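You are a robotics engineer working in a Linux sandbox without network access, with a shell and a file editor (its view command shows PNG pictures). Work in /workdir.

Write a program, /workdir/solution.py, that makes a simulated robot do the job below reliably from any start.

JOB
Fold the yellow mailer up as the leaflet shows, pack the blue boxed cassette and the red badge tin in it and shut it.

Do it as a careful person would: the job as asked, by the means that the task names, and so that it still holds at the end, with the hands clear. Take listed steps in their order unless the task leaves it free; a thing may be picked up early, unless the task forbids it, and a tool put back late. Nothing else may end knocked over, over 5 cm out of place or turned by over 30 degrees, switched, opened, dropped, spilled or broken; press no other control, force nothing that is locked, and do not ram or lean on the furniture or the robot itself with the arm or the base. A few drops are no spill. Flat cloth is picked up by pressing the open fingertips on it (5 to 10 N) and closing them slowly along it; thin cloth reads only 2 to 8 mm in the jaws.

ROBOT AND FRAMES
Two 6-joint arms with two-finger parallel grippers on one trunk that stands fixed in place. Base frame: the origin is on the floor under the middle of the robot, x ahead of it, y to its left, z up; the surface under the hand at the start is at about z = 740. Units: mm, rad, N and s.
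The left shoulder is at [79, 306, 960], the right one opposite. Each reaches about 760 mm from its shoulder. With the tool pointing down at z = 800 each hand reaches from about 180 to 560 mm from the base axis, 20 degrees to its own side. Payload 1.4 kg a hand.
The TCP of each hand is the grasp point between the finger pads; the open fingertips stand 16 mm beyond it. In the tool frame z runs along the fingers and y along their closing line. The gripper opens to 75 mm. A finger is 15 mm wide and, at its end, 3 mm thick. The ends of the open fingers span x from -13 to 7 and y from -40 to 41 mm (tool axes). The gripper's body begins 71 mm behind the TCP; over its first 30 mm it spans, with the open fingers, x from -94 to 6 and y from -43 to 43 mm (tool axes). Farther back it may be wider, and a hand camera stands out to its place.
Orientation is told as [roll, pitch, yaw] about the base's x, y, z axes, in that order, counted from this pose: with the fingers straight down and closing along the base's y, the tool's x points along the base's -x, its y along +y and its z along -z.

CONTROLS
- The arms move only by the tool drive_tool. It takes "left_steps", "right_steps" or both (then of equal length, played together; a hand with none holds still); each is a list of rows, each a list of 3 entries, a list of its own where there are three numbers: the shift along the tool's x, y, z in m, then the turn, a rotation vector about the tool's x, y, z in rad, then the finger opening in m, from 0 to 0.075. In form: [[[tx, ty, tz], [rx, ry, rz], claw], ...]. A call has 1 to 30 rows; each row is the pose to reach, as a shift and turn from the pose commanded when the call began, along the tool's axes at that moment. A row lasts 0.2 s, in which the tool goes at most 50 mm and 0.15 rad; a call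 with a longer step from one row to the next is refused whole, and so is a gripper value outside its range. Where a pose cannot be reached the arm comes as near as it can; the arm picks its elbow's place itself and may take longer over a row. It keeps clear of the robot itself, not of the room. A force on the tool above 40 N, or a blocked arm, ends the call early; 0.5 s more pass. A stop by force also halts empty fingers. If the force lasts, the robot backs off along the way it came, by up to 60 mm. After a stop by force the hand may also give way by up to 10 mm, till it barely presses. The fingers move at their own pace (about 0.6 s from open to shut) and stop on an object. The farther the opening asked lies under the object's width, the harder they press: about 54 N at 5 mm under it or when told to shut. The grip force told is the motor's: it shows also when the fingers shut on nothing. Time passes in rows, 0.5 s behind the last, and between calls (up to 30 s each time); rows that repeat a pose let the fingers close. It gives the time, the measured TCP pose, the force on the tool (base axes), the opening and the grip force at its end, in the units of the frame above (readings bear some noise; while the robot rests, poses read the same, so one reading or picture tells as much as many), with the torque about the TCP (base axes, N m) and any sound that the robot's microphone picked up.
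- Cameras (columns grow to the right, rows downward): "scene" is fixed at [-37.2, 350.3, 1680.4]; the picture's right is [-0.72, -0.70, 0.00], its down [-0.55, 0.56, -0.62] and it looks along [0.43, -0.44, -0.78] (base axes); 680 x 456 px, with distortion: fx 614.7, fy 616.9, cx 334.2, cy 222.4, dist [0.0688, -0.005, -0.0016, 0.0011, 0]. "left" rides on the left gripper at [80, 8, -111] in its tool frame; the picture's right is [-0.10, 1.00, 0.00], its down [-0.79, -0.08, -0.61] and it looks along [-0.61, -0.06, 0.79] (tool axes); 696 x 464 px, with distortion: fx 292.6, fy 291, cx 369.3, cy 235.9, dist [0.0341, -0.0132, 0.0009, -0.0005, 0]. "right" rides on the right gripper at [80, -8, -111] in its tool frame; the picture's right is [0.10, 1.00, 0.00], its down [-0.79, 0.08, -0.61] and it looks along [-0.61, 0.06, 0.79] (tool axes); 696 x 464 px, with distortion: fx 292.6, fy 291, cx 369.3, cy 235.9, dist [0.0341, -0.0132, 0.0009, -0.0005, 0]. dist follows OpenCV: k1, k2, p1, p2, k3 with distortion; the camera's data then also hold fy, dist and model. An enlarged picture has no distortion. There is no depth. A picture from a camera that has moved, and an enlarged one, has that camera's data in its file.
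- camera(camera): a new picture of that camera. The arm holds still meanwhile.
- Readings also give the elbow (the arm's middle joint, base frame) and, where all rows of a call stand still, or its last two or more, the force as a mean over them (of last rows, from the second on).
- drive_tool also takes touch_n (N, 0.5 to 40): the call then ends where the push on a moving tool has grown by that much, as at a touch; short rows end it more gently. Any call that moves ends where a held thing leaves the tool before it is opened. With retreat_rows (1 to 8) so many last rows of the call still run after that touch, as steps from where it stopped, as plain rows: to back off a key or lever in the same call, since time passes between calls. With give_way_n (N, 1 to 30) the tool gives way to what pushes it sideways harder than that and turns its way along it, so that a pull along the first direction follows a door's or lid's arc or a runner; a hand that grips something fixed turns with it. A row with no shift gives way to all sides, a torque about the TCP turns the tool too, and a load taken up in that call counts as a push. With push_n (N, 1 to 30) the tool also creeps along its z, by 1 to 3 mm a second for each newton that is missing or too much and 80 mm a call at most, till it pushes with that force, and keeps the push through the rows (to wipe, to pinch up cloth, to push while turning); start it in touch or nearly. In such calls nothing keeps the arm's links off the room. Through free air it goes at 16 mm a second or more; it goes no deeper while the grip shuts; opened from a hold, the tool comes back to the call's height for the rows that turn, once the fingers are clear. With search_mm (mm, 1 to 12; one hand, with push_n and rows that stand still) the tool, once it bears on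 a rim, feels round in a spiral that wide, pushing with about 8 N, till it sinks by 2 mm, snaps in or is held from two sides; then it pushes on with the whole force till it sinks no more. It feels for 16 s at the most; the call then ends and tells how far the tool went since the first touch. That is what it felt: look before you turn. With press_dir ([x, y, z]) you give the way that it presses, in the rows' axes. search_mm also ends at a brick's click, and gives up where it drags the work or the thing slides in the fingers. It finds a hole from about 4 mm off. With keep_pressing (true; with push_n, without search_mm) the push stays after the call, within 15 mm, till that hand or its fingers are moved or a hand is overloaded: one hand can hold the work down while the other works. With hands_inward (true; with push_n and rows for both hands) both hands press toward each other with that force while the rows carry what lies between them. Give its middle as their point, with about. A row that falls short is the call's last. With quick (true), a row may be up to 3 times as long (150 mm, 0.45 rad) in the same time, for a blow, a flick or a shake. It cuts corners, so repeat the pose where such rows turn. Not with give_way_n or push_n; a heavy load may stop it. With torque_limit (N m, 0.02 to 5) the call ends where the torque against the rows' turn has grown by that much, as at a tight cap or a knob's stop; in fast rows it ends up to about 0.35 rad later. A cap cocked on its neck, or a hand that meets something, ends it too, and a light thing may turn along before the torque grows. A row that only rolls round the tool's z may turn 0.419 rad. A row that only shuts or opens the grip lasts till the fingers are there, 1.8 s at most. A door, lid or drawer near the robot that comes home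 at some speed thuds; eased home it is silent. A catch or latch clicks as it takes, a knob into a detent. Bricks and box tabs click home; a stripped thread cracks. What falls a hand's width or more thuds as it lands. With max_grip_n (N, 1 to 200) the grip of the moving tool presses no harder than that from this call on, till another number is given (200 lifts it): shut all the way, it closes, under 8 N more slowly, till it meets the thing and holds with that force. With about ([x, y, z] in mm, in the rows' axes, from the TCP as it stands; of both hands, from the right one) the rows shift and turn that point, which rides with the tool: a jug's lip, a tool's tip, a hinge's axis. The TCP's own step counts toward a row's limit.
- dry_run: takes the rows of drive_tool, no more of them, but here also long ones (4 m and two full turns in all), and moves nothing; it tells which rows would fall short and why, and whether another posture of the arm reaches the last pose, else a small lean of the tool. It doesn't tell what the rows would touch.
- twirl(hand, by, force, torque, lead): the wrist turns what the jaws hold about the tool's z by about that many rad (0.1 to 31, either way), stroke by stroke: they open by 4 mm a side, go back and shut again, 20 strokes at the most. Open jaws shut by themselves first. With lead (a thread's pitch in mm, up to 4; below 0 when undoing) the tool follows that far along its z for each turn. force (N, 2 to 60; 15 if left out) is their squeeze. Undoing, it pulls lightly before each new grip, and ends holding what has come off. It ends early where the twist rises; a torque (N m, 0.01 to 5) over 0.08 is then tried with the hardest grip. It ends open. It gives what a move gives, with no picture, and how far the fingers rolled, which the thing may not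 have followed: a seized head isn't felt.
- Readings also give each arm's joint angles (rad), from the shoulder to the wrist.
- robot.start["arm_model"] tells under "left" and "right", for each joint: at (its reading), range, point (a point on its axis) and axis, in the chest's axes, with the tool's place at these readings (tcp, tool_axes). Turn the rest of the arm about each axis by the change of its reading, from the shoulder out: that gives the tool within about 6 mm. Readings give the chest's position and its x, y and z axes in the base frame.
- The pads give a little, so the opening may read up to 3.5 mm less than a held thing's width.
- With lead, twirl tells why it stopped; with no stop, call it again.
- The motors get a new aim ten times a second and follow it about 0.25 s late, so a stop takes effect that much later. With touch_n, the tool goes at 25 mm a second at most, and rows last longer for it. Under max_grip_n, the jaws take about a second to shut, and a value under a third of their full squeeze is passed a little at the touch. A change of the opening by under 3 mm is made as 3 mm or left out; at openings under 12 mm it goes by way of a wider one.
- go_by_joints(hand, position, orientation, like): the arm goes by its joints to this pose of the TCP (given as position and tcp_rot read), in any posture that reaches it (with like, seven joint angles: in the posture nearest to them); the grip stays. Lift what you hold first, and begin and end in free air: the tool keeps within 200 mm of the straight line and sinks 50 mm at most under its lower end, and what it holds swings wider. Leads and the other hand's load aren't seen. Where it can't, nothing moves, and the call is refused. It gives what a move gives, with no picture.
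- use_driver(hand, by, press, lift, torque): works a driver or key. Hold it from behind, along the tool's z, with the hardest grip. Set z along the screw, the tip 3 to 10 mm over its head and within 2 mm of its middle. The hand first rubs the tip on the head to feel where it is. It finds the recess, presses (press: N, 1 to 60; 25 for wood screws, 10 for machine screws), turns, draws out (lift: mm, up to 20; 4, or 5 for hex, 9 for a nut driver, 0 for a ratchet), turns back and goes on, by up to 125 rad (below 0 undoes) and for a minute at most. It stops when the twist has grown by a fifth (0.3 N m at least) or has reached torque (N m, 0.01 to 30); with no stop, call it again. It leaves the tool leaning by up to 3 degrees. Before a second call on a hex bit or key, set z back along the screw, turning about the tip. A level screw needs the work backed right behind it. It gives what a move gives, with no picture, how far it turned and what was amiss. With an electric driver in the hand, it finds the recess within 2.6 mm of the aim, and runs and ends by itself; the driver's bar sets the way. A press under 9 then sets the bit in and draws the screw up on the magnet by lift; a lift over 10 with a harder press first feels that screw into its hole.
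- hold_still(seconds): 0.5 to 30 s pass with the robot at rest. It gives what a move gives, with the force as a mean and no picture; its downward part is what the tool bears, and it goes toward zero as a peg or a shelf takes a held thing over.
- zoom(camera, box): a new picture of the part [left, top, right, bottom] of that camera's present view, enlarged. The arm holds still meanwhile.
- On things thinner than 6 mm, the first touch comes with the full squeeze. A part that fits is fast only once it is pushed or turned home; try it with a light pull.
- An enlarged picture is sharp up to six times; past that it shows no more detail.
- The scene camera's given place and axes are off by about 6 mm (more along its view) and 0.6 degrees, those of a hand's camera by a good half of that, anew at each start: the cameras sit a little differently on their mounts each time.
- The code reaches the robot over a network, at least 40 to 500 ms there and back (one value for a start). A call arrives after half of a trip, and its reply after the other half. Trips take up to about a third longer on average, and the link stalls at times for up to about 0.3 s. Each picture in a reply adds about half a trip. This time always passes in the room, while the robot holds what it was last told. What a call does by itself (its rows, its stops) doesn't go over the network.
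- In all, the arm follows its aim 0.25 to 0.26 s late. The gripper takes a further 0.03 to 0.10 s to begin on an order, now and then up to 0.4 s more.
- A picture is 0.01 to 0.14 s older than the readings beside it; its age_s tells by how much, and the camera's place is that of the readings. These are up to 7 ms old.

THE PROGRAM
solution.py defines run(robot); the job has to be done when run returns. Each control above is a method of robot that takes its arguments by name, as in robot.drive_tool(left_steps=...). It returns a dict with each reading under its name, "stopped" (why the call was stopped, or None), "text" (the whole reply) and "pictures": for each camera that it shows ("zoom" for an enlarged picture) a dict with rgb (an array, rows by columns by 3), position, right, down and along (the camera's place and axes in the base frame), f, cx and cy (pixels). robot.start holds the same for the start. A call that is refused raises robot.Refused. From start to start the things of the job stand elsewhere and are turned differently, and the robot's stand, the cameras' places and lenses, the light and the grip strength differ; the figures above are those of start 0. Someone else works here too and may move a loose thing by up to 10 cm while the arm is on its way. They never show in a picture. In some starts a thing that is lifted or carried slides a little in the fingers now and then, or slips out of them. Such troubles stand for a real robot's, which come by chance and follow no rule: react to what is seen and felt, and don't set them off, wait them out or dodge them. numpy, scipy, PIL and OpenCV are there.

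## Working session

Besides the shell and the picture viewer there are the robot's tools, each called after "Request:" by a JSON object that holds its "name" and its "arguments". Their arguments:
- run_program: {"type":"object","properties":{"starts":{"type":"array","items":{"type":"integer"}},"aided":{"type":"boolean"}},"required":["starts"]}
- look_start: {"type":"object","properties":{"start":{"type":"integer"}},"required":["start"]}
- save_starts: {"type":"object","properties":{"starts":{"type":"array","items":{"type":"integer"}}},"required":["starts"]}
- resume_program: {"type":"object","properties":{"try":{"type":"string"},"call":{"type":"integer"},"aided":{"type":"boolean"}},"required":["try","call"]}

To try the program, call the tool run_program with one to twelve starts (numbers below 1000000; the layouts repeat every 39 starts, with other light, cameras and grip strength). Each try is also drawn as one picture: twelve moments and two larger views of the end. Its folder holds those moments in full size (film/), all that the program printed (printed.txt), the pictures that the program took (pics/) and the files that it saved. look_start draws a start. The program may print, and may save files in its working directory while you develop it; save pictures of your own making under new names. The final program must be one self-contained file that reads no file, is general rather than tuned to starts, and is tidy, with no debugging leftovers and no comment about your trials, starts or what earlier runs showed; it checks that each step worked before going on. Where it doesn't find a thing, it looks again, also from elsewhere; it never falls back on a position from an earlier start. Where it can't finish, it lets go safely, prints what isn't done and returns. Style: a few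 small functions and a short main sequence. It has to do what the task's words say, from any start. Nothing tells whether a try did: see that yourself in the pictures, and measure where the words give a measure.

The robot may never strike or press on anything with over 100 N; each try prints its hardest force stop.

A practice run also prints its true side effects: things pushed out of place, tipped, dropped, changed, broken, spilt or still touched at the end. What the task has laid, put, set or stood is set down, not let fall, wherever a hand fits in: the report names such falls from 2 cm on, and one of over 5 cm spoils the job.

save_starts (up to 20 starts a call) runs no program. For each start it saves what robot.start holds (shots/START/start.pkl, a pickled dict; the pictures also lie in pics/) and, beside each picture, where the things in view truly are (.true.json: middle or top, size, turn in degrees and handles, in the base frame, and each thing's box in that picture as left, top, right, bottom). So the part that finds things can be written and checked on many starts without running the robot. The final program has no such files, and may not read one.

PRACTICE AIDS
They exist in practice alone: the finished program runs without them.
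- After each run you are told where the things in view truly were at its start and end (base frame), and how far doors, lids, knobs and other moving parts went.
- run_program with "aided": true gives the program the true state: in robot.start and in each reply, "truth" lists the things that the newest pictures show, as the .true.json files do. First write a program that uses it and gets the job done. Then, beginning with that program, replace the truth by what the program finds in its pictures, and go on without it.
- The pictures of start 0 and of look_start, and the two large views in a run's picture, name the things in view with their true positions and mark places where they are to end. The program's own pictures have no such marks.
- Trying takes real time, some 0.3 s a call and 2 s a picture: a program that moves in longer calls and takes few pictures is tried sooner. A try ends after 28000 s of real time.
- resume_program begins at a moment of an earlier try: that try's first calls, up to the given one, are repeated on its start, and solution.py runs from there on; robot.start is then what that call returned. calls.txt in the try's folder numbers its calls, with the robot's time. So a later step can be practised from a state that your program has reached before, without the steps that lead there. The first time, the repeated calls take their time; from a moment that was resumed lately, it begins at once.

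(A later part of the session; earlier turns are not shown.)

Request:
{"name": "resume_program", "arguments": {"try": "049_start1", "call": 523, "aided": true}}

```text
start 1: the program ran to its end; ended at 1075 s after 51 calls; force stops 1, the hardest at 43 N; side effects: tape mailer flap is still touched; tape mailer front is still touched; tape mailer back is still touched; picture: runs/054_start1/film.png
truly, at the start (base frame, mm): yellow mailer middle [380.0, -99.0, 741.0], turned -87.0 degrees; blue boxed cassette middle [346.0, 243.0, 783.0], turned -89.0 degrees; yellow mailer inside top [384.0, -98.0, 743.0], turned -87.0 degrees; red badge tin middle [313.0, -359.0, 749.0], turned 164.0 degrees; yellow mailer left front ear middle [290.0, 0.0, 741.0], turned to -0.0 degrees (shut 90.0, open 0.0); yellow mailer left wall top middle [371.0, 49.0, 741.0], turned to 0.0 degrees (shut 90.0, open 0.0); yellow mailer left inner wall middle [369.0, 82.0, 741.0], turned to 0.0 degrees (shut 90.0, open 0.0); yellow mailer left outer wall middle [373.0, 15.0, 741.0], turned to -0.0 degrees (shut 90.0, open 0.0); yellow mailer right front ear middle [303.0, -207.0, 741.0], turned to -0.0 degrees (shut 90.0, open 0.0); yellow mailer right outer wall middle [387.0, -213.0, 741.0], turned to -0.0 degrees (shut 90.0, open 0.0); yellow mailer right wall top middle [389.0, -246.0, 741.0], turned to 0.0 degrees (shut 90.0, open 0.0); yellow mailer front wall middle [296.0, -104.0, 741.0], turned to 0.0 degrees (shut 90.0, open 0.0); yellow mailer right inner wall middle [391.0, -280.0, 741.0], turned to 0.0 degrees (shut 90.0, open 0.0); yellow mailer left back ear middle [456.0, 10.0, 741.0], turned to 0.0 degrees (shut 90.0, open 0.0); yellow mailer right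 back ear middle [469.0, -197.0, 741.0], turned to 0.0 degrees (shut 90.0, open 0.0); cassette stand middle [346.0, 243.0, 750.0], turned -89.0 degrees
truly, at the end (base frame, mm): yellow mailer middle [380.0, -5.0, 766.0], turned -97.0 degrees; blue boxed cassette middle [402.0, 2.0, 767.0], turned -97.0 degrees; red badge tin middle [419.0, -10.0, 777.0], turned -156.0 degrees; yellow mailer tuck flap middle [391.0, -6.0, 859.0], turned to 115.6 degrees (shut 90.0, open 0.0); yellow mailer back wall middle [444.0, -13.0, 767.0], turned to 85.1 degrees (shut 90.0, open 0.0); yellow mailer front wall middle [347.0, -1.0, 818.0], turned to 90.2 degrees (shut 90.0, open 0.0); yellow mailer lid middle [433.0, -11.0, 837.0], turned to 64.1 degrees (shut 90.0, open 0.0); yellow mailer right back ear middle [414.0, -90.0, 779.0], turned to 89.4 degrees (shut 90.0, open 0.0); yellow mailer right lid wing middle [406.0, -77.0, 826.0], turned to 100.7 degrees (shut 90.0, open 0.0); yellow mailer right wall top middle [399.0, -88.0, 820.0], turned to 89.7 degrees (shut 90.0, open 0.0); yellow mailer right inner wall middle [385.0, -83.0, 794.0], turned to 89.7 degrees (shut 90.0, open 0.0); yellow mailer right outer wall middle [384.0, -90.0, 793.0], turned to 89.5 degrees (shut 90.0, open 0.0); yellow mailer left lid wing middle [422.0, 63.0, 826.0], turned to 88.5 degrees (shut 90.0, open 0.0); yellow mailer left wall top middle [418.0, 71.0, 820.0], turned to 86.5 degrees (shut 90.0, open 0.0); yellow mailer left outer wall middle [404.0, 76.0, 793.0], turned to 89.5 degrees (shut 90.0, open 0.0); mailer leaflet middle [754.0, -56.0, 873.0], turned -86.0 degrees
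truly, parts that move: yellow mailer left front ear turns from 90 (shut) to 0 (open) degrees: -0 at the start, -0 to 89.5 on the way, 89.5 at the end; yellow mailer left wall top turns from 90 (shut) to 0 (open) degrees: 0 at the start, 0 to 87.3 on the way, 86.5 at the end; yellow mailer left inner wall turns from 90 (shut) to 0 (open) degrees: 0 at the start, 0 to 92.9 on the way, 92.8 at the end; yellow mailer left outer wall turns from 90 (shut) to 0 (open) degrees: -0 at the start, -0 to 89.6 on the way, 89.5 at the end; yellow mailer right front ear turns from 90 (shut) to 0 (open) degrees: -0 at the start, -0 to 89.5 on the way, 89.5 at the end; yellow mailer right outer wall turns from 90 (shut) to 0 (open) degrees: -0 at the start, -0 to 89.5 on the way, 89.5 at the end; yellow mailer right wall top turns from 90 (shut) to 0 (open) degrees: 0 at the start, 0 to 90.1 on the way, 89.7 at the end; yellow mailer front wall turns from 90 (shut) to 0 (open) degrees: 0 at the start, 0 to 90.7 on the way, 90.2 at the end
```

```bash
cd /workdir; ./lg | cut -c1-260 | sed "s/('blue.*//" | tail -70; cat dev/e_pack.py
```

```text
runs/054_start1
resumed ('049_start1', 523) 0.4013495221715324
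[525] fit1 r found [242 325] box [379.2  -2.3 -88.3] err [-7.8  8.7  1.7] tilt 0 lid -26/-27 wingR 99/101 outerR 90/90 topR 90/90 innerR 90/89 front earL 90/90 back earL 90/90 wingL 88/88 outerL 90/90 topL 87/87 innerL 91/93
[530] fit2 l found [232 323] box [375.2  -5.5 -89.1] err [-8.8  5.5  0.9] tilt 0 front 89/90 back 89/90 lid -27/-27 back earR 90/90 wingR 97/101 outerR 90/90 topR 90/90 innerR 90/89 back earL 90/90 wingL 88/88 outerL 90/90 innerL 91/93
   backer [ 57.9 -30.1  17.5] [-0.   0.8  1.9] [7.9, 1.0, -2.9]
[535] track l tips [115. -18. 211. 135. -39. 231.] aim-pose [-3. -0. -2.] F [ 7. -6.  3.] gap 35.8 lid=-29 tuck=29 wingR=101 [('yell', [383.0, -11.0, 741.0], -91.0, 0), 
   backer [ 57.4 -29.4  17.8] [0.3 1.  3.6] [6.2, 0.7, -4.2]
[537] track l tips [104. -19. 210. 124. -40. 231.] aim-pose [-6.  1. -5.] F [2. 2. 1.] gap 35.8 lid=-29 tuck=40 wingR=101 [('yell', [383.0, -11.0, 741.0], -91.0, 0), 
   backer [ 57.9 -28.8  19.1] [0.2 0.8 4.3] [6.2, 0.0, -4.3]
[539] track l tips [ 93. -18. 206. 113. -40. 227.] aim-pose [-8.  1. -9.] F [ 5. -5.  6.] gap 35.8 lid=-30 tuck=53 wingR=101 [('yell', [383.0, -11.0, 741.0], -91.0, 0), 
   backer [ 58.  -28.7  19.6] [-0.   0.5  4.6] [3.1, 0.3, -5.5]
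[541] track l tips [ 81. -19. 196. 100. -40. 217.] aim-pose [-8.  1. -8.] F [ 5. -7.  5.] gap 35.8 lid=-32 tuck=73 wingR=101 wingL=88 [('yell', [383.0, -11.0, 742.0], -91.0, 0), 
   backer [ 58.4 -29.1  20.8] [-0.4  0.5  3.9] [8.4, 0.6, -5.5]
[543] track l tips [ 72. -18. 185.  92. -40. 206.] aim-pose [-6.  2. -6.] F [ 6. -6.  3.] gap 35.8 lid=-31 tuck=88 wingR=101 wingL=88 [('yell', [383.0, -11.0, 741.0], -91.0, 0), 
   backer [ 57.2 -29.1  20.3] [0.  0.5 3.6] [8.2, -0.2, -3.8]
[545] track l tips [ 66. -18. 174.  85. -40. 195.] aim-pose [-5.  2. -5.] F [ 4. -6.  3.] gap 35.8 lid=-30 tuck=102 wingR=101 wingL=88 [('yell', [383.0, -11.0, 741.0], -91.0, 0), 
   backer [ 57.6 -28.7  21.1] [0.2 1.  4.2] [6.2, 1.1, -4.3]
[547] track l tips [ 54. -18. 171.  76. -37. 192.] aim-pose [-6.  1. -5.] F [ 5. -4.  2.] gap 35.8 lid=-25 tuck=106 wingR=101 wingL=88 [('yell', [383.0, -11.0, 741.0], -91.0, 0), 
   backer [ 58.2 -21.8  33. ] [0.1 0.9 3.7] [9.9, 0.0, -4.2]
[549] track l tips [ 40. -17. 163.  64. -33. 184.] aim-pose [-5.  1. -4.] F [ 3. -2.  0.] gap 35.8 lid=-17 tuck=114 wingR=101 wingL=88 [('yell', [383.0, -11.0, 741.0], -91.0, 0), 
   backer [ 58.7 -17.   41.6] [-0.5  1.7  4.9] [5.5, -2.4, -4.9]
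[551] track l tips [ 36. -17. 160.  61. -31. 181.] aim-pose [-7.  0. -7.] F [0. 0. 2.] gap 35.8 lid=-14 tuck=116 wingR=101 wingL=88 [('yell', [383.0, -10.0, 741.0], -91.0, 0), 
   backer [ 58.3 -13.4  48.6] [-0.6  1.9  4.4] [11.1, -1.6, -5.0]
[553] track l tips [ 27. -16. 157.  55. -25. 178.] aim-pose [-10.  -1. -11.] F [-3.  3.  6.] gap 35.8 lid=-9 tuck=116 wingR=101 wingL=88 [('yell', [384.0, -9.0, 741.0], -90.0, 0), 
   backer [ 59.8 -12.1  49. ] [-1.9  1.1  3.6] [8.5, 0.0, -4.2]
[555] track l tips [ 11. -15. 149.  41. -20. 167.] aim-pose [ -8.  -4. -11.] F [-4.  4.  9.] gap 35.8 lid=9 tuck=116 wingR=101 wingL=88 [('yell', [384.0, -9.0, 745.0], -90.0, 4), 
   backer [ 60.8 -12.   48.3] [-4.   0.2  3.2] [10.7, -0.4, -4.3]
[557] track l tips [ 11. -19. 147.  42. -19. 165.] aim-pose [-16.  -2. -17.] F [-7.  6. 12.] gap 36.2 lid=9 tuck=116 wingR=101 wingL=88 [('yell', [384.0, -9.0, 745.0], -90.0, 4), 
   backer [ 63.3 -11.9  48.2] [-7.8 -0.7  3. ] [13.3, 0.8, -4.1]
[559] track l tips [  8. -22. 143.  39. -22. 162.] aim-pose [-27.   2. -26.] F [-1.  2. 19.] gap 36.5 lid=16 tuck=116 wingR=101 wingL=88 [('yell', [384.0, -9.0, 749.0], -90.0, 8), 
   backer [ 63.9 -12.   48. ] [-11.9  -1.5   3. ] [12.8, 0.6, -3.5]
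[561] track l tips [  2. -22. 136.  32. -22. 157.] aim-pose [-37.   5. -35.] F [-4.  3. 23.] gap 36.8 lid=21 tuck=116 wingR=101 wingL=88 [('yell', [385.0, -10.0, 750.0], -90.0, 9), 
   backer [ 62.9 -12.1  48.1] [-15.2  -2.3   2.8] [14.4, 2.4, -4.4]
[563] track l tips [ -1. -20. 130.  29. -19. 151.] aim-pose [-40.   6. -38.] F [-5.  4. 26.] gap 36.8 lid=21 tuck=116 wingR=101 wingL=88 [('yell', [384.0, -10.0, 749.0], -90.0, 8), 
   backer [ 64.2 -12.2  47.7] [-19.3  -2.9   3. ] [15.4, 2.8, -1.8]
[565] track l tips [ -1. -19. 127.  28. -18. 149.] aim-pose [-45.   6. -44.] F [-8.  6. 28.] gap 37.1 lid=24 tuck=116 wingR=101 wingL=88 [('yell', [385.0, -10.0, 751.0], -90.0, 10), 
   backer [ 68.  -12.2  47. ] [-22.   -3.5   3.6] [17.0, 2.6, -2.7]
[567] track l tips [  0. -21. 123.  30. -19. 146.] aim-pose [-51.   8. -49.] F [-8.  9. 33.] gap 37.1 lid=30 tuck=116 wingR=101 wingL=88 [('yell', [385.0, -10.0, 755.0], -90.0, 14), 
   backer [ 73.2 -16.1  40. ] [-22.   -1.2   9.3] [16.5, 2.9, -5.7]
[569] track l tips [-24. -19. 100.   5. -18. 119.] aim-pose [-29.   8. -31.] F [-10.   2.  25.] gap 35.5 back=84 lid=66 tuck=116 wingR=101 wingL=88 [('yell', [380.0, -5.0, 767.0], -97.0, 28), 
   backer [ 71.3 -15.7  41.6] [-22.    0.7  13.7] [16.8, 1.1, -8.0]
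[571] track l tips [-30. -16.  95.  -1. -15. 114.] aim-pose [-26.   6. -32.] F [-16.   7.  34.] gap 35.2 back=83 lid=67 tuck=116 wingR=101 wingL=88 [('yell', [379.0, -5.0, 765.0], -97.0, 26), 
   [572] drive_tool: stopped in row 2 (left hand): the force on the tool passed its limit at 43 N (the readings are from after the stop); the commanded pose is now the measured one | 
FAILED stopped in row 2 (left hand): the force on the tool passed its limit at 43 N (the readings are from after the stop); the commanded pose is now the measured one
[574] end l tips [-27. -19. 103.   2. -18. 125.] aim-pose [0. 0. 0.] F [-8.  4. 11.] gap 35.8 back=85 lid=64 tuck=116 wingR=101 wingL=88 [('yell', [380.0, -5.0, 766.0], -97.0, 27), 


# ---------------------------------------------------------------- tin and cassette

PICKER = {'cassette': 'left', 'tin': 'right'}
FLOOR = TABLE + 2 * HALF_CARD


def aside(rig, hand):
    """A pose that leaves all the room in front of the robot to the other arm."""
    return pose_at(shift(330, 0, TABLE), hand, (0, 370, 170), lean=10, pitch=10), 75


def seek(rig, name):
    """Finds the tin or the cassette from close above it, if need be after looking from elsewhere."""
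    hand = PICKER[name]
    rig.swing(**{OTHER[hand]: aside(rig, OTHER[hand])})
    lookouts = [(x, SIDE[hand] * y) for y in (300, 470, 130) for x in (340, 470)]
    last = rig.places.get(name)
    for _ in range(12):
        x, y = lookouts.pop(0) if last is None else last[:2, 3]
        rig.swing(**{hand: (raised(hand, pose_at(shift(max(x - 25, 300), y, TABLE), hand, (0, 0, 0)), 135), 75)})
        overlap, posture, last = find_thing(rig.world, rig.view(hand), name)
        print('seek', name, overlap, posture, None if last is None else (last[:2, 3], rotvec(last)[2]), [t for k, t in TRUTH.items() if k.endswith(name)])
        if overlap > 0.7 and np.linalg.norm(last[:2, 3] - (x, y)) < 40:
            rig.places[name] = last
            return posture, last
        if overlap < 0.3:
            last = None
            if not lookouts:
                break
    raise Failed(f'the {name} is not to be seen')


def grasp(rig, hand, pose, width):
    """Shuts the fingers on a thing from above. Tells whether they hold it."""
    come_down(rig, hand, shift(z=22) @ pose, 75, 55)
    rig.move(speed=12, rest=1, **{hand: shift(z=-30) @ rig.aim(hand)})
    rig.settle(hand, pose)
    rig.move(rest=8, max_grip_n=25, **{hand: (rig.aim(hand), 0)})
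    watch(rig, 'grasped', hand)
    return abs(rig.gaps[hand] - width) < 4


def tin_grip(place, yaw=50):
    return pose_at(place, 'right', (0, 0, 5), yaw=yaw)


def park_tin(rig, beyond):
    """Moves the tin to the right where it takes up room that the folding needs."""
    _, place = seek(rig, 'tin')
    if place[1, 3] < beyond + 10:
        return
    if not grasp(rig, 'right', tin_grip(place), 49):
        raise Failed('no tin')
    start, move = rig.aim('right'), shift(y=beyond - place[1, 3])
    rig.move(speed=15, rest=1, right=[shift(z=10) @ start, shift(z=10) @ move @ start, move @ start])
    rig.move(rest=3, right=(move @ start, 75))
    rig.move(right=shift(z=80) @ move @ start)
    rig.places['tin'] = move @ place


def carry_box(rig, goal):
    """Takes the box, held by its right wall, to a new place."""
    rig.swing(left=aside(rig, 'left'))
    rig.rebase('right')
    move, grip = goal @ inv(rig.world.box()), rig.aim('right')
    rig.move(speed=15, rest=1, right=[shift(z=5) @ grip, shift(z=5) @ move @ grip, shift(z=-2) @ move @ grip])
    rig.move(rest=3, right=(rig.aim('right'), 32))
    rig.move(right=raised('right', rig.aim('right'), 75))
    follow(rig, move, *HANDS)


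def pack_cassette(rig):
    """Stands the cassette on its edge at the back wall and lets it down flat along the front finger."""
    hand = 'left'
    _, place = seek(rig, 'cassette')
    grip = pose_at(place, hand, (0, 0, 54), yaw=90)
    if not grasp(rig, hand, grip, 16):
        raise Failed('no cassette')
    spot = rig.spot()

    def standing(ahead, height, tilt):
        return spot @ shift(ahead, 0, height) @ turn(Y, -tilt) @ pose_at(np.eye(4), hand, (0, 0, 46), yaw=90)

    def letting(ahead, height, tilt, opening):
        return pose_at(spot, hand, (ahead, 0, height), lean=-tilt, yaw=90, finger=-opening / 2), opening
    rig.move(speed=15, left=[shift(z=30) @ grip, raised(hand, grip, 75), standing(5, 78, 12)])
    rig.settle(hand, standing(5, 78, 12))
    watch(rig, 'above', hand)
    rig.move(speed=10, rest=1, left=[standing(22, 40, 20), standing(34, 14, 25), standing(42, 10, 25)])
    rig.press(hand, 4, rest=6)
    watch(rig, 'stood', hand)
    rig.rebase(hand)
    rig.move(speed=4, rest=1, left=[letting(13, 42, 25, 20), letting(-2, 33, 18, 40)])
    watch(rig, 'leaning', hand)
    rig.move(speed=4, rest=1, left=[letting(-18, 26, 10, 48), letting(-33, 24, 2, 50)])
    watch(rig, 'down', hand)
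    rig.move(left=[letting(-26, 70, 5, 50), letting(-26, 110, 12, 50)])
    stand_back(rig, hand)
    survey(rig, hand)


def pack_tin(rig):
    hand = 'right'
    _, place = seek(rig, 'tin')
    grip = tin_grip(place)
    if not grasp(rig, hand, grip, 49):
        raise Failed('no tin')
    goal = tin_grip(rig.spot() @ shift(3, 0, HALF_CARD + 17), 90)
    rig.move(speed=20, right=[shift(z=30) @ grip, raised(hand, grip, 80), shift(-5, 0, 62) @ goal])
    rig.settle(hand, shift(-5, 0, 62) @ goal)
    rig.move(speed=10, rest=1, right=shift(z=6) @ goal)
    rig.press(hand, 4, rest=6)
    watch(rig, 'stood', hand)
    rig.move(rest=4, right=(rig.aim(hand), 62))
    let_up(rig, hand, height=80)
    stand_back(rig, hand)
    survey(rig, hand)


# ---------------------------------------------------------------- the lid

CUP = 36


def lid_spot(rig):
    """Like spot, but on the lid's crease with z along the lid."""
    return rig.world.panels()['lid'] @ shift(y=114.8) @ turn(X, -90) @ turn(Z, 90)


def wing_pose(spot, hand, out, forward, opening, turned=0):
    """The pose with the front fingertip so far out from a wing's crease and in front of the lid."""
    swung = turn(Z, SIDE[hand] * turned, (0, 72 * SIDE[hand], 0))
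    return pose_at(spot @ swung, hand, (-forward, 72 + out, 52), yaw=90, pitch=65, finger=-opening / 2), opening


def twist_wing(rig, hand):
    """Gives a wing its first bend between both fingers, so that the loose lid is not pushed away."""
    spot = lid_spot(rig)
    rig.swing(**{hand: wing_pose(spot, hand, 85, 25, 50)})
    rig.move(speed=15, rest=1, **{hand: wing_pose(spot, hand, 14, 25, 50)})
    rig.move(rest=4, **{hand: wing_pose(spot, hand, 14, 3, 6)})
    watch(rig, 'forked', hand)
    rig.move(speed=8, rest=15, **{hand: [wing_pose(spot, hand, 14, 3, 6, a) for a in np.linspace(15, 100, 7)]})
    watch(rig, 'twisted', hand)
    rig.move(speed=12, **{hand: [wing_pose(spot, hand, 18, 12, 30, 75), wing_pose(spot, hand, 25, 20, 45, 45),
                                 wing_pose(spot, hand, 85, 20, 45, 35)]})
    rig.world.expect(('wing', MAILER_SIDE[hand]), 45, 10)
    rig.world.doubt(2 + NAMES.index('lid'), 6)
    survey(rig, hand, moved=(3, 3, 1))


def squeeze_wing(rig, hand, gap):
    """Pushes a wing round with the front finger and squeezes it against the lid, which the other finger backs."""
    spot, name = lid_spot(rig), ('wing', MAILER_SIDE[hand])

    def holding(radius, angle):
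        out, forward = behind(radius, angle)
        return wing_pose(spot, hand, out, forward, max(forward, 0) + 16)
    first = rig.world.angle(name) - 25
    rig.swing(**{hand: holding(85, min(first, 25))})
    rig.move(speed=15, **{hand: holding(42, first)})
    rig.settle(hand, holding(42, first)[0])
    rig.move(speed=8, rest=1, **{hand: [holding(np.interp(a, (30, 90), (42, 36)), a) for a in np.linspace(first, 135, 8)[1:]]})
    rig.settle(hand, holding(36, 135)[0], gain=1)
    watch(rig, 'wing', hand)
    lag = rig.aim(hand) @ inv(holding(36, 135)[0])
    rig.move(speed=5, rest=6, max_grip_n=30, **{hand: (lag @ wing_pose(spot, hand, -33, gap - 1.5, gap)[0], gap)})
    rig.wait(10)
    watch(rig, 'squeezed', hand)
    rig.move(speed=10, **{hand: [holding(36, a) for a in (135, 110, 85)] + [wing_pose(spot, hand, 90, 36, 56)]})
    rig.world.expect(name, 98, 8)
    rig.world.doubt(2 + NAMES.index('lid'), 8)
    stand_back(rig, hand)
    survey(rig, hand, moved=(4, 4, 2))


def fold_wings(rig):
    for hand in HANDS:
        hold_wall(rig, OTHER[hand])
        twist_wing(rig, hand)
        set_crease(rig, ('wing', MAILER_SIDE[hand]), lambda angle: squeeze_wing(rig, hand, 3 + 33 * np.sin(np.radians(angle))), 164, (87, 100))
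        release_wall(rig, OTHER[hand])


def back_up(rig, hand):
    """Sets the closed fingertips behind the back wall, under the open lid."""
    def tip(ahead, out, height, tilt=22):
        place = rig.spot() @ shift(ahead, SIDE[hand] * out, height) @ turn(Y, tilt) @ turn(X, -58 * SIDE[hand])
        return pose_at(place, hand, (0, 0, 0), yaw=35)
    rig.swing(**{hand: (tip(60, 160, 100, 0), 0)})
    rig.move(**{hand: [tip(75, 120, 35, 12), tip(75, 70, 24), tip(75, 33, 24)]})
    rig.settle(hand, tip(75, 33, 24))
    rig.move(speed=8, rest=2, **{hand: shift(x=-20) @ rig.aim(hand)})


def on_lid(lid, along, off=0):
    """A point by the lid, seen from the side: ahead of the box's middle, and up."""
    return (54, 60.8) + polar(along, 90 + lid) + polar(off, lid)


def cupping(spot, point, tilt, yaw=90, opening=CUP, finger=-0.5):
    """The left hand's pose with its front fingertip at a point, tilted toward the robot."""
    place = spot @ shift(point[0], -18, point[1]) @ turn(Y, -tilt) @ turn(X, -14)
    return pose_at(place, 'left', (0, 0, 0), yaw=yaw, finger=finger * opening), opening


def guiding(spot, lid, tuck, tilt, yaw):
    """The pose that holds lid and tuck flap at these angles.

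    At first the front finger's slope bears on the flap's rim; later its tip is on the flap and the other on the lid.
    """
    slope, crease = lid + tuck, on_lid(lid, 104.7)
    if slope < 100:
        point = crease + polar(55.7, 90 + slope) - polar(11, 90 + max(slope, 72)) + polar(1.4, slope) + polar(6, tilt)
    else:
        along = CUP * np.cos(np.radians(max(lid - tilt, 0))) / np.sin(np.radians(tuck))
        point = crease + polar(3.5, lid + tuck / 2) + polar(along, 90 + slope)
    return cupping(spot, point, tilt, yaw)


def shut_lid(rig):
    hand, backer = HANDS
    stand_back(rig, hand)
    survey(rig, backer, moved=(3, 3, 1))
    back_up(rig, backer)
    survey(rig, hand, moved=(5, 5, 3))
    backing = shift(*rig.tip(backer) - carry(rig.aim(backer), (1.5, 0, TIP)) - X) @ rig.aim(backer)
    spot, lid, tuck = rig.spot(), rig.world.angle('lid') + rig.world.angle('back') - 90, rig.world.angle('tuck')
    corners = [(lid, tuck, 34, 128), (lid, 95, 34, 128), (-8, 113, 32, 112), (12, 116, 24, 90), (45, 121, 22, 90), (67, 121, 28, 90)]
    path = np.concatenate([np.linspace(a, b, n + 1)[1:] for a, b, n in zip(corners, corners[1:], (6, 3, 3, 5, 4))])
    first = guiding(spot, *corners[0])[0]
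    rig.swing(left=(shift(-20, 15, 35) @ first, CUP))
    rig.move(left=shift(z=15) @ first)
    rig.settle(hand, shift(z=15) @ first)
    rig.track([guiding(spot, *row)[0] for row in path],
              [shift(*np.interp(row[0], (-22, -5), (0, 1)) * np.array([0, 16, 28])) @ backing for row in path])
    rig.move(speed=6, rest=1, left=cupping(spot, on_lid(70, 64, 2), 0, opening=70, finger=0.5), right=shift(0, 16, 28) @ backing)
    watch(rig, 'free', hand)
    rig.move(speed=6, rest=1, left=[cupping(spot, on_lid(a, 64, 2), 0, opening=70, finger=0.5) for a in (78, 86)])
    watch(rig, 'low', hand)
    rig.press(hand, 12, rest=20)
    watch(rig, 'shut', hand)
    let_up(rig, hand, height=60)
    watch(rig, 'up', hand)
    rig.move(right=[shift(20, -40, 0) @ rig.aim(backer), shift(10, -120, 30) @ turn(Y, -15, rig.tip(backer)) @ rig.aim(backer)])
    rig.world.expect('lid', 90, 3)
    rig.world.expect('tuck', 90, 3)
    stand_back(rig, *HANDS)
    survey(rig, *HANDS)
```

View /workdir/runs/054_start1/film.png

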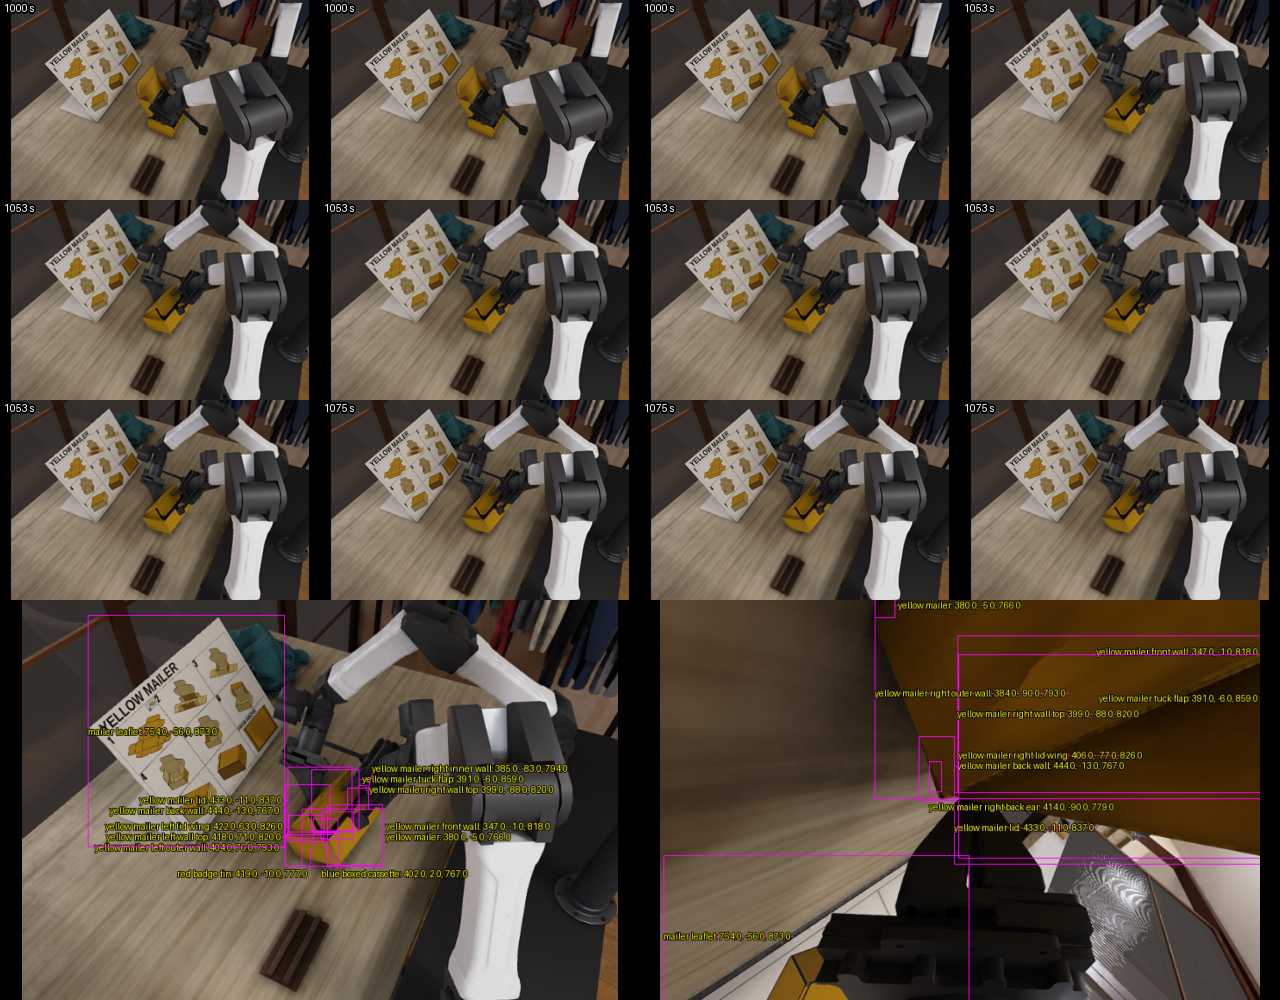

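```bash
cd /workdir; cat dev/c_rig.py; cat dev/a_geom.py
```

```text
# ---------------------------------------------------------------- moving and looking

HANDS = ('left', 'right')
SIDE = {'left': 1, 'right': -1}
OTHER = {'left': 'right', 'right': 'left'}


def pose_at(spot, hand, point, lean=0, pitch=0, yaw=0, finger=0):
    """The tool pose with the fingertips at a point (ahead, to the hand's own side, up) from spot.

    The hand leans to its own side, pitches toward its camera and yaws inward. With finger, the point
    is not between the tips but so far toward the outer one.
    """
    s = SIDE[hand]
    return (spot @ shift(point[0], s * point[1], point[2]) @ turn(Z, -s * yaw) @ turn(X, -s * lean)
            @ turn(Y, -pitch) @ frame(TOOL_DOWN) @ shift(-1.5, -s * finger, -TIP))


class Rig:
    """The robot, driven in true poses."""

    def __init__(self, robot):
        self.robot, self.world = robot, World(robot.start)
        self.note(robot.start)
        self.command = dict(self.joints)
        self.opening = {h: 75.0 for h in HANDS}
        self.carrying, self.places = False, {}

    def note(self, reply):
        self.reply = reply
        self.gaps = {h: reply[h + '_finger_gap'] for h in HANDS}
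        self.joints = {h: chain.solve(read_pose(reply, h), np.degrees(reply[h + '_joint angles'])[JOINTS])[0]
                       for h, chain in self.world.chains.items()}

    def pose(self, hand):
        return self.world.tool(hand, self.joints[hand])

    def tip(self, hand):
        return carry(self.pose(hand), (1.5, 0, TIP))

    def aim(self, hand):
        return self.world.tool(hand, self.command[hand])

    def readings_for(self, hand, pose, near):
        """The joint readings at which the tool truly has this pose."""
        offsets = self.world.x[self.world.OFFSETS[hand]]
        q, miss = self.world.chains[hand].solve(pose, near + offsets)
        if miss > 1:
            raise Failed(f'the {hand} hand cannot reach {np.round(pose[:3, 3])}')
        return q - offsets

    def play(self, tracks, **options):
        """Plays rows of (joint readings, opening) for one hand or both. Tells why it stopped, if it did."""
        chains = self.world.chains
        while len(next(iter(tracks.values()))):
            leap = np.array([apart(chains[h].pose(self.command[h]), chains[h].pose(t[0][0])) for h, t in tracks.items()])
            count, steps = int((leap / (45, 8)).max()), {}
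            tracks = {h: [(q, t[0][1]) for q in np.linspace(self.command[h], t[0][0], count + 2)[1:-1]] + t
                      for h, t in tracks.items()}
            for hand, track in tracks.items():
                moves = [inv(chains[hand].pose(self.command[hand])) @ chains[hand].pose(q) for q, _ in track[:30]]
                steps[hand + '_steps'] = [[(t[:3, 3] / 1000).tolist(), np.radians(rotvec(t)).tolist(), gap / 1000]
                                          for t, (_, gap) in zip(moves, track)]
                self.command[hand], self.opening[hand] = track[:30][-1]
            self.note(self.robot.drive_tool(**steps, **options))
            stopped, done = self.reply['stopped'], 30
            short = [h for h in tracks if f'{h} hand out of reach' in self.reply['text']]
            self.command.update({h: self.joints[h] for h in (tracks if stopped else short)})
            if stopped and 'held thing' in stopped and not self.carrying:
                done = 1 + np.argmin(sum(abs(np.array([q for q, _ in t[:30]]) - self.joints[h]).sum(1) for h, t in tracks.items()))
            elif stopped and 'touch_n' not in options:
                raise Failed(stopped)
            elif stopped or short:
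                return stopped or 'out of reach'
            tracks = {h: t[done:] for h, t in tracks.items()}
        return None

    def move(self, speed=25, rest=0, left=None, right=None, **options):
        """Straight moves through waypoints, each a pose or (pose, opening); speed is in mm a row."""
        routes = {h: r if isinstance(r, list) else [r] for h, r in zip(HANDS, (left, right)) if r is not None}
        now = {h: (self.aim(h), self.opening[h]) for h in routes}
        tracks = {h: [] for h in routes}
        for k in range(max(map(len, routes.values()))):
            goals = {h: r[min(k, len(r) - 1)] for h, r in routes.items()}
            goals = {h: g if isinstance(g, tuple) else (g, now[h][1]) for h, g in goals.items()}
            spans = np.array([apart(now[h][0], goals[h][0]) for h in routes])
            count = int(np.ceil(max(spans[:, 0].max() / speed, spans[:, 1].max() / min(7, 0.6 * speed), 0.01)))
            for h, track in tracks.items():
                (a, gap_a), (b, gap_b) = now[h], goals[h]
                for part in np.arange(1, count + 1) / count:
                    q = self.readings_for(h, between(a, b, part), track[-1][0] if track else self.command[h])
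                    track.append((q, gap_a + (gap_b - gap_a) * part))
            now = goals
        return self.play({h: t + t[-1:] * rest for h, t in tracks.items()}, **options)

    def swing(self, left=None, right=None):
        """Goes through free air, joint by joint, to a pose or (pose, opening)."""
        goals = {h: g if isinstance(g, tuple) else (g, self.opening[h])
                 for h, g in zip(HANDS, (left, right)) if g is not None}
        ends = {h: self.readings_for(h, g[0], self.world.chains[h].zero) for h, g in goals.items()}
        count = 2
        for h, end in ends.items():
            poses = [self.world.chains[h].pose(q) for q in np.linspace(self.command[h], end, 11)]
            count = max(count, int(np.ceil(10 * (np.array([apart(*p) for p in zip(poses, poses[1:])]) / (42, 7.5)).max())))
        self.play({h: [(q, goals[h][1]) for q in np.linspace(self.command[h], end, count + 1)[1:]]
                   for h, end in ends.items()}, **({} if self.carrying else {'max_grip_n': 200}))
        for h in ends:
            distance, angle = apart(self.pose(h), self.aim(h))
            if distance > 12 or angle > 5:
                self.command[h] = self.joints[h]

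    def settle(self, hand, pose, within=2, gain=0.5):
        """Creeps on till the tool is at the pose. In free air it overshoots; against a load the gain may be 1."""
        for _ in range(3):
            error = pose[:3, 3] - self.pose(hand)[:3, 3]
            if np.linalg.norm(error) < within:
                break
            self.move(rest=1, **{hand: shift(*np.clip(gain * error, -12, 12)) @ self.aim(hand)})

    def track(self, left, right):
        """Takes both hands through poses against a load; each leads by as much as it has trailed so far."""
        leads = {h: np.zeros(3) for h in HANDS}
        for poses in zip(left, right):
            self.move(speed=8, rest=1, **{h: shift(*leads[h]) @ pose for h, pose in zip(HANDS, poses)})
            for h, pose in zip(HANDS, poses):
                leads[h] = np.clip(leads[h] + 0.8 * (pose[:3, 3] - self.pose(h)[:3, 3]), -22, 22)
            print('   backer', carry(inv(self.spot()), self.tip('right')), leads['right'], self.reply['right_ft_force'])
            watch(self, 'track', 'left')

    def press(self, hand, force, route=None, rest=7, **options):
        """Presses straight down, on the spot or along a route."""
        self.move(rest=rest, push_n=force, press_dir=(-self.aim(hand)[2, :3]).tolist(),
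                  **{hand: self.aim(hand) if route is None else route}, **options)

    def wait(self, seconds):
        for part in np.diff([*range(0, seconds, 30), seconds]):
            self.note(self.robot.hold_still(seconds=int(part)))

    def rebase(self, hand):
        """Pressing shifts the commanded pose by an unknown amount; this sets it anew, in free air."""
        pose = self.world.chains[hand].pose(self.joints[hand])
        self.command[hand] = self.joints[hand]
        angles = Rotation.from_matrix(pose[:3, :3] @ TOOL_DOWN).as_euler('xyz')
        self.note(self.robot.go_by_joints(hand=hand, position=pose[:3, 3].tolist(), orientation=angles.tolist()))

    def spot(self):
        """The mailer's frame, turned by quarter turns so that its x points away from the robot."""
        return self.world.box() @ turn(Z, -90 * np.round(self.world.x[2] / 90))

    def view(self, camera):
        """A new picture; the scene camera's is enlarged about the mailer."""
        if camera == 'scene':
            whole = View(camera, self.robot.start['pictures'][camera], self.joints, self.gaps)
            corners = [carry(t, np.c_[PANELS[n][3], 0 * PANELS[n][3][:, 0]]) for n, t in self.world.panels().items()]
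            pixels = whole.project(self.world.camera(whole), np.concatenate(corners))
            box = np.r_[np.maximum(pixels.min(0) - 25, 0), np.minimum(pixels.max(0) + 25, whole.size)]
            picture = self.robot.zoom(camera=camera, box=box.astype(int).tolist())['pictures']['zoom']
        else:
            picture = self.robot.camera(camera=camera)['pictures'][camera]
        return View(camera, picture, self.joints, self.gaps)

    def look(self, *cameras):
        return self.world.locate([self.view(c) for c in cameras])
import cv2
import numpy as np
from scipy.ndimage import map_coordinates
from scipy.optimize import minimize
from scipy.spatial.transform import Rotation

X, Y, Z = np.eye(3)
TABLE = 740.0
HALF_CARD = 1.4


class Failed(Exception):
    """A step could not be done."""


# ---------------------------------------------------------------- frames (4 x 4; mm, degrees)

def unit(v):
    return np.asarray(v, float) / np.linalg.norm(v)


def frame(rot=None, pos=(0, 0, 0)):
    t = np.eye(4)
    t[:3, :3] = np.eye(3) if rot is None else rot
    t[:3, 3] = pos
    return t


def shift(x=0, y=0, z=0):
    return frame(pos=(x, y, z))


def turn(axis, angle, about=(0, 0, 0)):
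    rot = cv2.Rodrigues(np.asarray(axis, float) * np.radians(angle))[0]
    return frame(rot, about - rot @ about)


def twist(v):
    """The small move given by a shift (mm) and a rotation vector (degrees)."""
    return frame(cv2.Rodrigues(np.radians(v[3:]))[0], v[:3])


def inv(t):
    return frame(t[:3, :3].T, -t[:3, :3].T @ t[:3, 3])


def carry(t, points):
    return np.asarray(points, float) @ t[:3, :3].T + t[:3, 3]


def rotvec(t):
    return Rotation.from_matrix(t[:3, :3]).as_rotvec(degrees=True)


def apart(a, b):
    """Distance and angle between two frames."""
    return np.linalg.norm(a[:3, 3] - b[:3, 3]), np.linalg.norm(rotvec(inv(a) @ b))


def block(xs, ys, zs):
    return np.array([(x, y, z) for x in xs for y in ys for z in zs], float)


def polar(radius, angle):
    return radius * np.array([np.cos(np.radians(angle)), np.sin(np.radians(angle))])


def between(a, b, part):
    d = inv(a) @ b
    return a @ twist(np.r_[d[:3, 3], rotvec(d)] * part)


# ---------------------------------------------------------------- the mailer's die cut

def mirrored(half):
    return half + [(-x, y) for x, y in half[::-1] if x]


def die_cut():
    """Panel name -> parent, point on its crease, the crease's axis, outline in the flat blank.

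    The blank's x runs along the box to its right, y toward the lid. Outlines run anticlockwise.
    """
    notch = [(11, -115.5), (10, -111), (7.7, -107.6), (4.4, -105.3), (0, -104.4)][::-1]
    panels = {
        'base': (None, (0, 0), X, mirrored([(83.2, -54), (83.2, 54)])),
        'front': ('base', (0, -54), -X, mirrored(notch + [(80, -115.5), (80, -54)])),
        'back': ('base', (0, 54), X, mirrored([(80, 54), (80, 114.8)])),
        'lid': ('back', (0, 114.8), X, mirrored([(72, 114.8), (72, 219.5)])),
        'tuck': ('lid', (0, 219.5), X, mirrored([(68, 219.5), (68, 250), (66.5, 260.2), (62, 268),
                                                 (56.4, 272), (50, 274.5), (42, 275.2)]))}
    ear = [(80, 58), (126.3, 58), (130, 62), (130, 97.8), (105, 112), (80, 113.3)]
    wing = [(72, 117.5), (81, 119), (88.6, 122), (98, 128.2), (109.2, 139.6), (121.5, 156.8),
            (124.6, 162.3), (124.5, 195), (72, 213.4)]
    sides = {'front ear': ('front', 80, [(x, -y) for x, y in ear[::-1]]),
             'back ear': ('back', 80, ear),
             'wing': ('lid', 72, wing),
             'outer': ('base', 83.2, [(83.2, -55.6), (144.4, -55.6), (144.4, 55.6), (83.2, 55.6)]),
             'top': ('outer', 144.4, [(144.4, -52), (151, -52), (151, 52), (144.4, 52)]),
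             'inner': ('top', 151, [(151, -51.8), (210.5, -48.6), (210.5, 48.6), (151, 51.8)])}
    for s in (1, -1):
        for name, (parent, x, outline) in sides.items():
            panels[name, s] = ((parent, s) if parent in sides else parent, (s * x, 0), -s * Y,
                               [(s * u, v) for u, v in outline[::s]])
    return {name: (parent, np.array([*point, 0.0]), axis, np.array(outline, float))
            for name, (parent, point, axis, outline) in panels.items()}


PANELS = die_cut()
NAMES = list(PANELS)
SLOTS = [np.array([(x - 2.7, y - 11.6), (x - 2.7, y + 11.6), (x + 2.7, y + 11.6), (x + 2.7, y - 11.6)])
         for x in (-77, 77) for y in (-28.5, 28.5)]


def panel_map():
    """Which panel lies where in the flat blank: 2 cells a millimetre, -1 for none."""
    cells = np.full((1200, 1200), -1, np.int16)
    for k, (*_, outline) in enumerate(PANELS.values()):
        cv2.fillPoly(cells, [np.round(outline * 2 + 600).astype(np.int32)], k)
    return cells


PANEL_MAP = panel_map()


def panel_at(points):
    cell = np.clip(np.nan_to_num(points[..., :2]) * 2 + 600.5, 0, 1199).astype(int)
    return PANEL_MAP[cell[..., 1], cell[..., 0]]


CARD_POINTS = np.array([(x, y, 0.0) for x in range(-203, 210, 14) for y in range(-108, 275, 14)])
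CARD_POINTS = CARD_POINTS[panel_at(CARD_POINTS) >= 0]


def edge_samples():
    """Points along the panels' edges, their outward normals, their panels, and the panels beyond."""
    found = []
    outlines = [(k, p[3]) for k, p in enumerate(PANELS.values())] + [(0, slot) for slot in SLOTS]
    for k, outline in outlines:
        for a, b in zip(outline, np.roll(outline, -1, 0)):
            count = int(np.linalg.norm(b - a) / 5 + 0.3)
            normal = unit([b[1] - a[1], a[0] - b[0], 0])
            found += [(np.r_[a + (b - a) * (i + 0.5) / count, 0], normal, k) for i in range(count)]
    points, normals, owner = map(np.array, zip(*found))
    beyond = panel_at(points + normals)
    return points, normals, owner, np.where(beyond == owner, -1, beyond)


EDGE_POINTS, EDGE_NORMALS, EDGE_OWNER, EDGE_BEYOND = edge_samples()


def folded(base, angles):
    """Each panel's frame, which takes points of the flat blank to where they are now."""
    frames = {'base': base}
    for name, angle in zip(NAMES[1:], angles):
        parent, point, axis, _ = PANELS[name]
        frames[name] = frames[parent] @ turn(axis, angle, point)
    return frames


# ---------------------------------------------------------------- arms

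TOOL_DOWN = np.diag([-1.0, 1.0, -1.0])
JOINTS = [0, 1, 3, 4, 5, 6]
TIP = 15.5


def read_pose(reply, hand):
    rot = Rotation.from_euler('xyz', reply[hand + '_tcp_rot']).as_matrix() @ TOOL_DOWN
    return frame(rot, reply[hand + '_position'])


def hand_hulls(gap):
    """Convex pieces of a hand in its tool frame: two fingers, the body, the wrist, the camera."""
    finger = np.array([(7, 0, 16), (7, 3, 16), (-4, 0, 16), (-4, 3, 16), (7, 0, -71), (7, 25, -71),
                       (7, 25, -58), (-78, 0, -58), (-78, 25, -58), (-95, 0, -71), (-95, 25, -71)], float)
    return [(finger + (0, gap / 2, 0)) * (1, s, 1) for s in (1, -1)] + [
        block((-95, 7), (-45, 45), (-101, -61)), block((-76, -12), (-32, 32), (-260, -101)),
        block((62, 102), (-24, 24), (-135, -95)), block((-12, 70), (-12, 12), (-135, -112))]


class Chain:
    """One arm's kinematics; angles in degrees."""

    def __init__(self, model, chest):
        self.zero = np.degrees(model['at'])[JOINTS]
        self.limits = np.degrees(model['range'])[JOINTS].T
        self.points = np.array(model['point'])[JOINTS] + chest
        self.axes = np.array([unit(model['axis'][j]) for j in JOINTS])
        rot = Rotation.from_matrix(np.transpose(model['tool_axes'])).as_matrix()
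        self.tool = frame(rot, np.add(model['tcp'], chest))

    def links(self, q):
        frames = [np.eye(4)]
        for axis, angle, point in zip(self.axes, q - self.zero, self.points):
            frames.append(frames[-1] @ turn(axis, angle, point))
        return frames[1:]

    def pose(self, q):
        return self.links(q)[-1] @ self.tool

    def solve(self, goal, q):
        """Joint angles that reach a pose, sought from q on, and by how much they miss it."""
        for _ in range(40):
            links = self.links(q)
            now = links[-1] @ self.tool
            error = np.r_[(goal[:3, 3] - now[:3, 3]) / 4, rotvec(goal @ inv(now))]
            if abs(error).max() < 0.005:
                break
            axes = np.array([t[:3, :3] @ a for t, a in zip(links, self.axes)])
            arms = now[:3, 3] - np.array([carry(t, p) for t, p in zip(links, self.points)])
            jac = np.hstack([np.radians(np.cross(axes, arms)) / 4, axes]).T
            step = np.linalg.solve(jac.T @ jac + 1e-3 * np.eye(6), jac.T @ error)
            q = np.clip(q + step * min(1, 25 / abs(step).max()), *self.limits)
        return q, abs(error).max()
```

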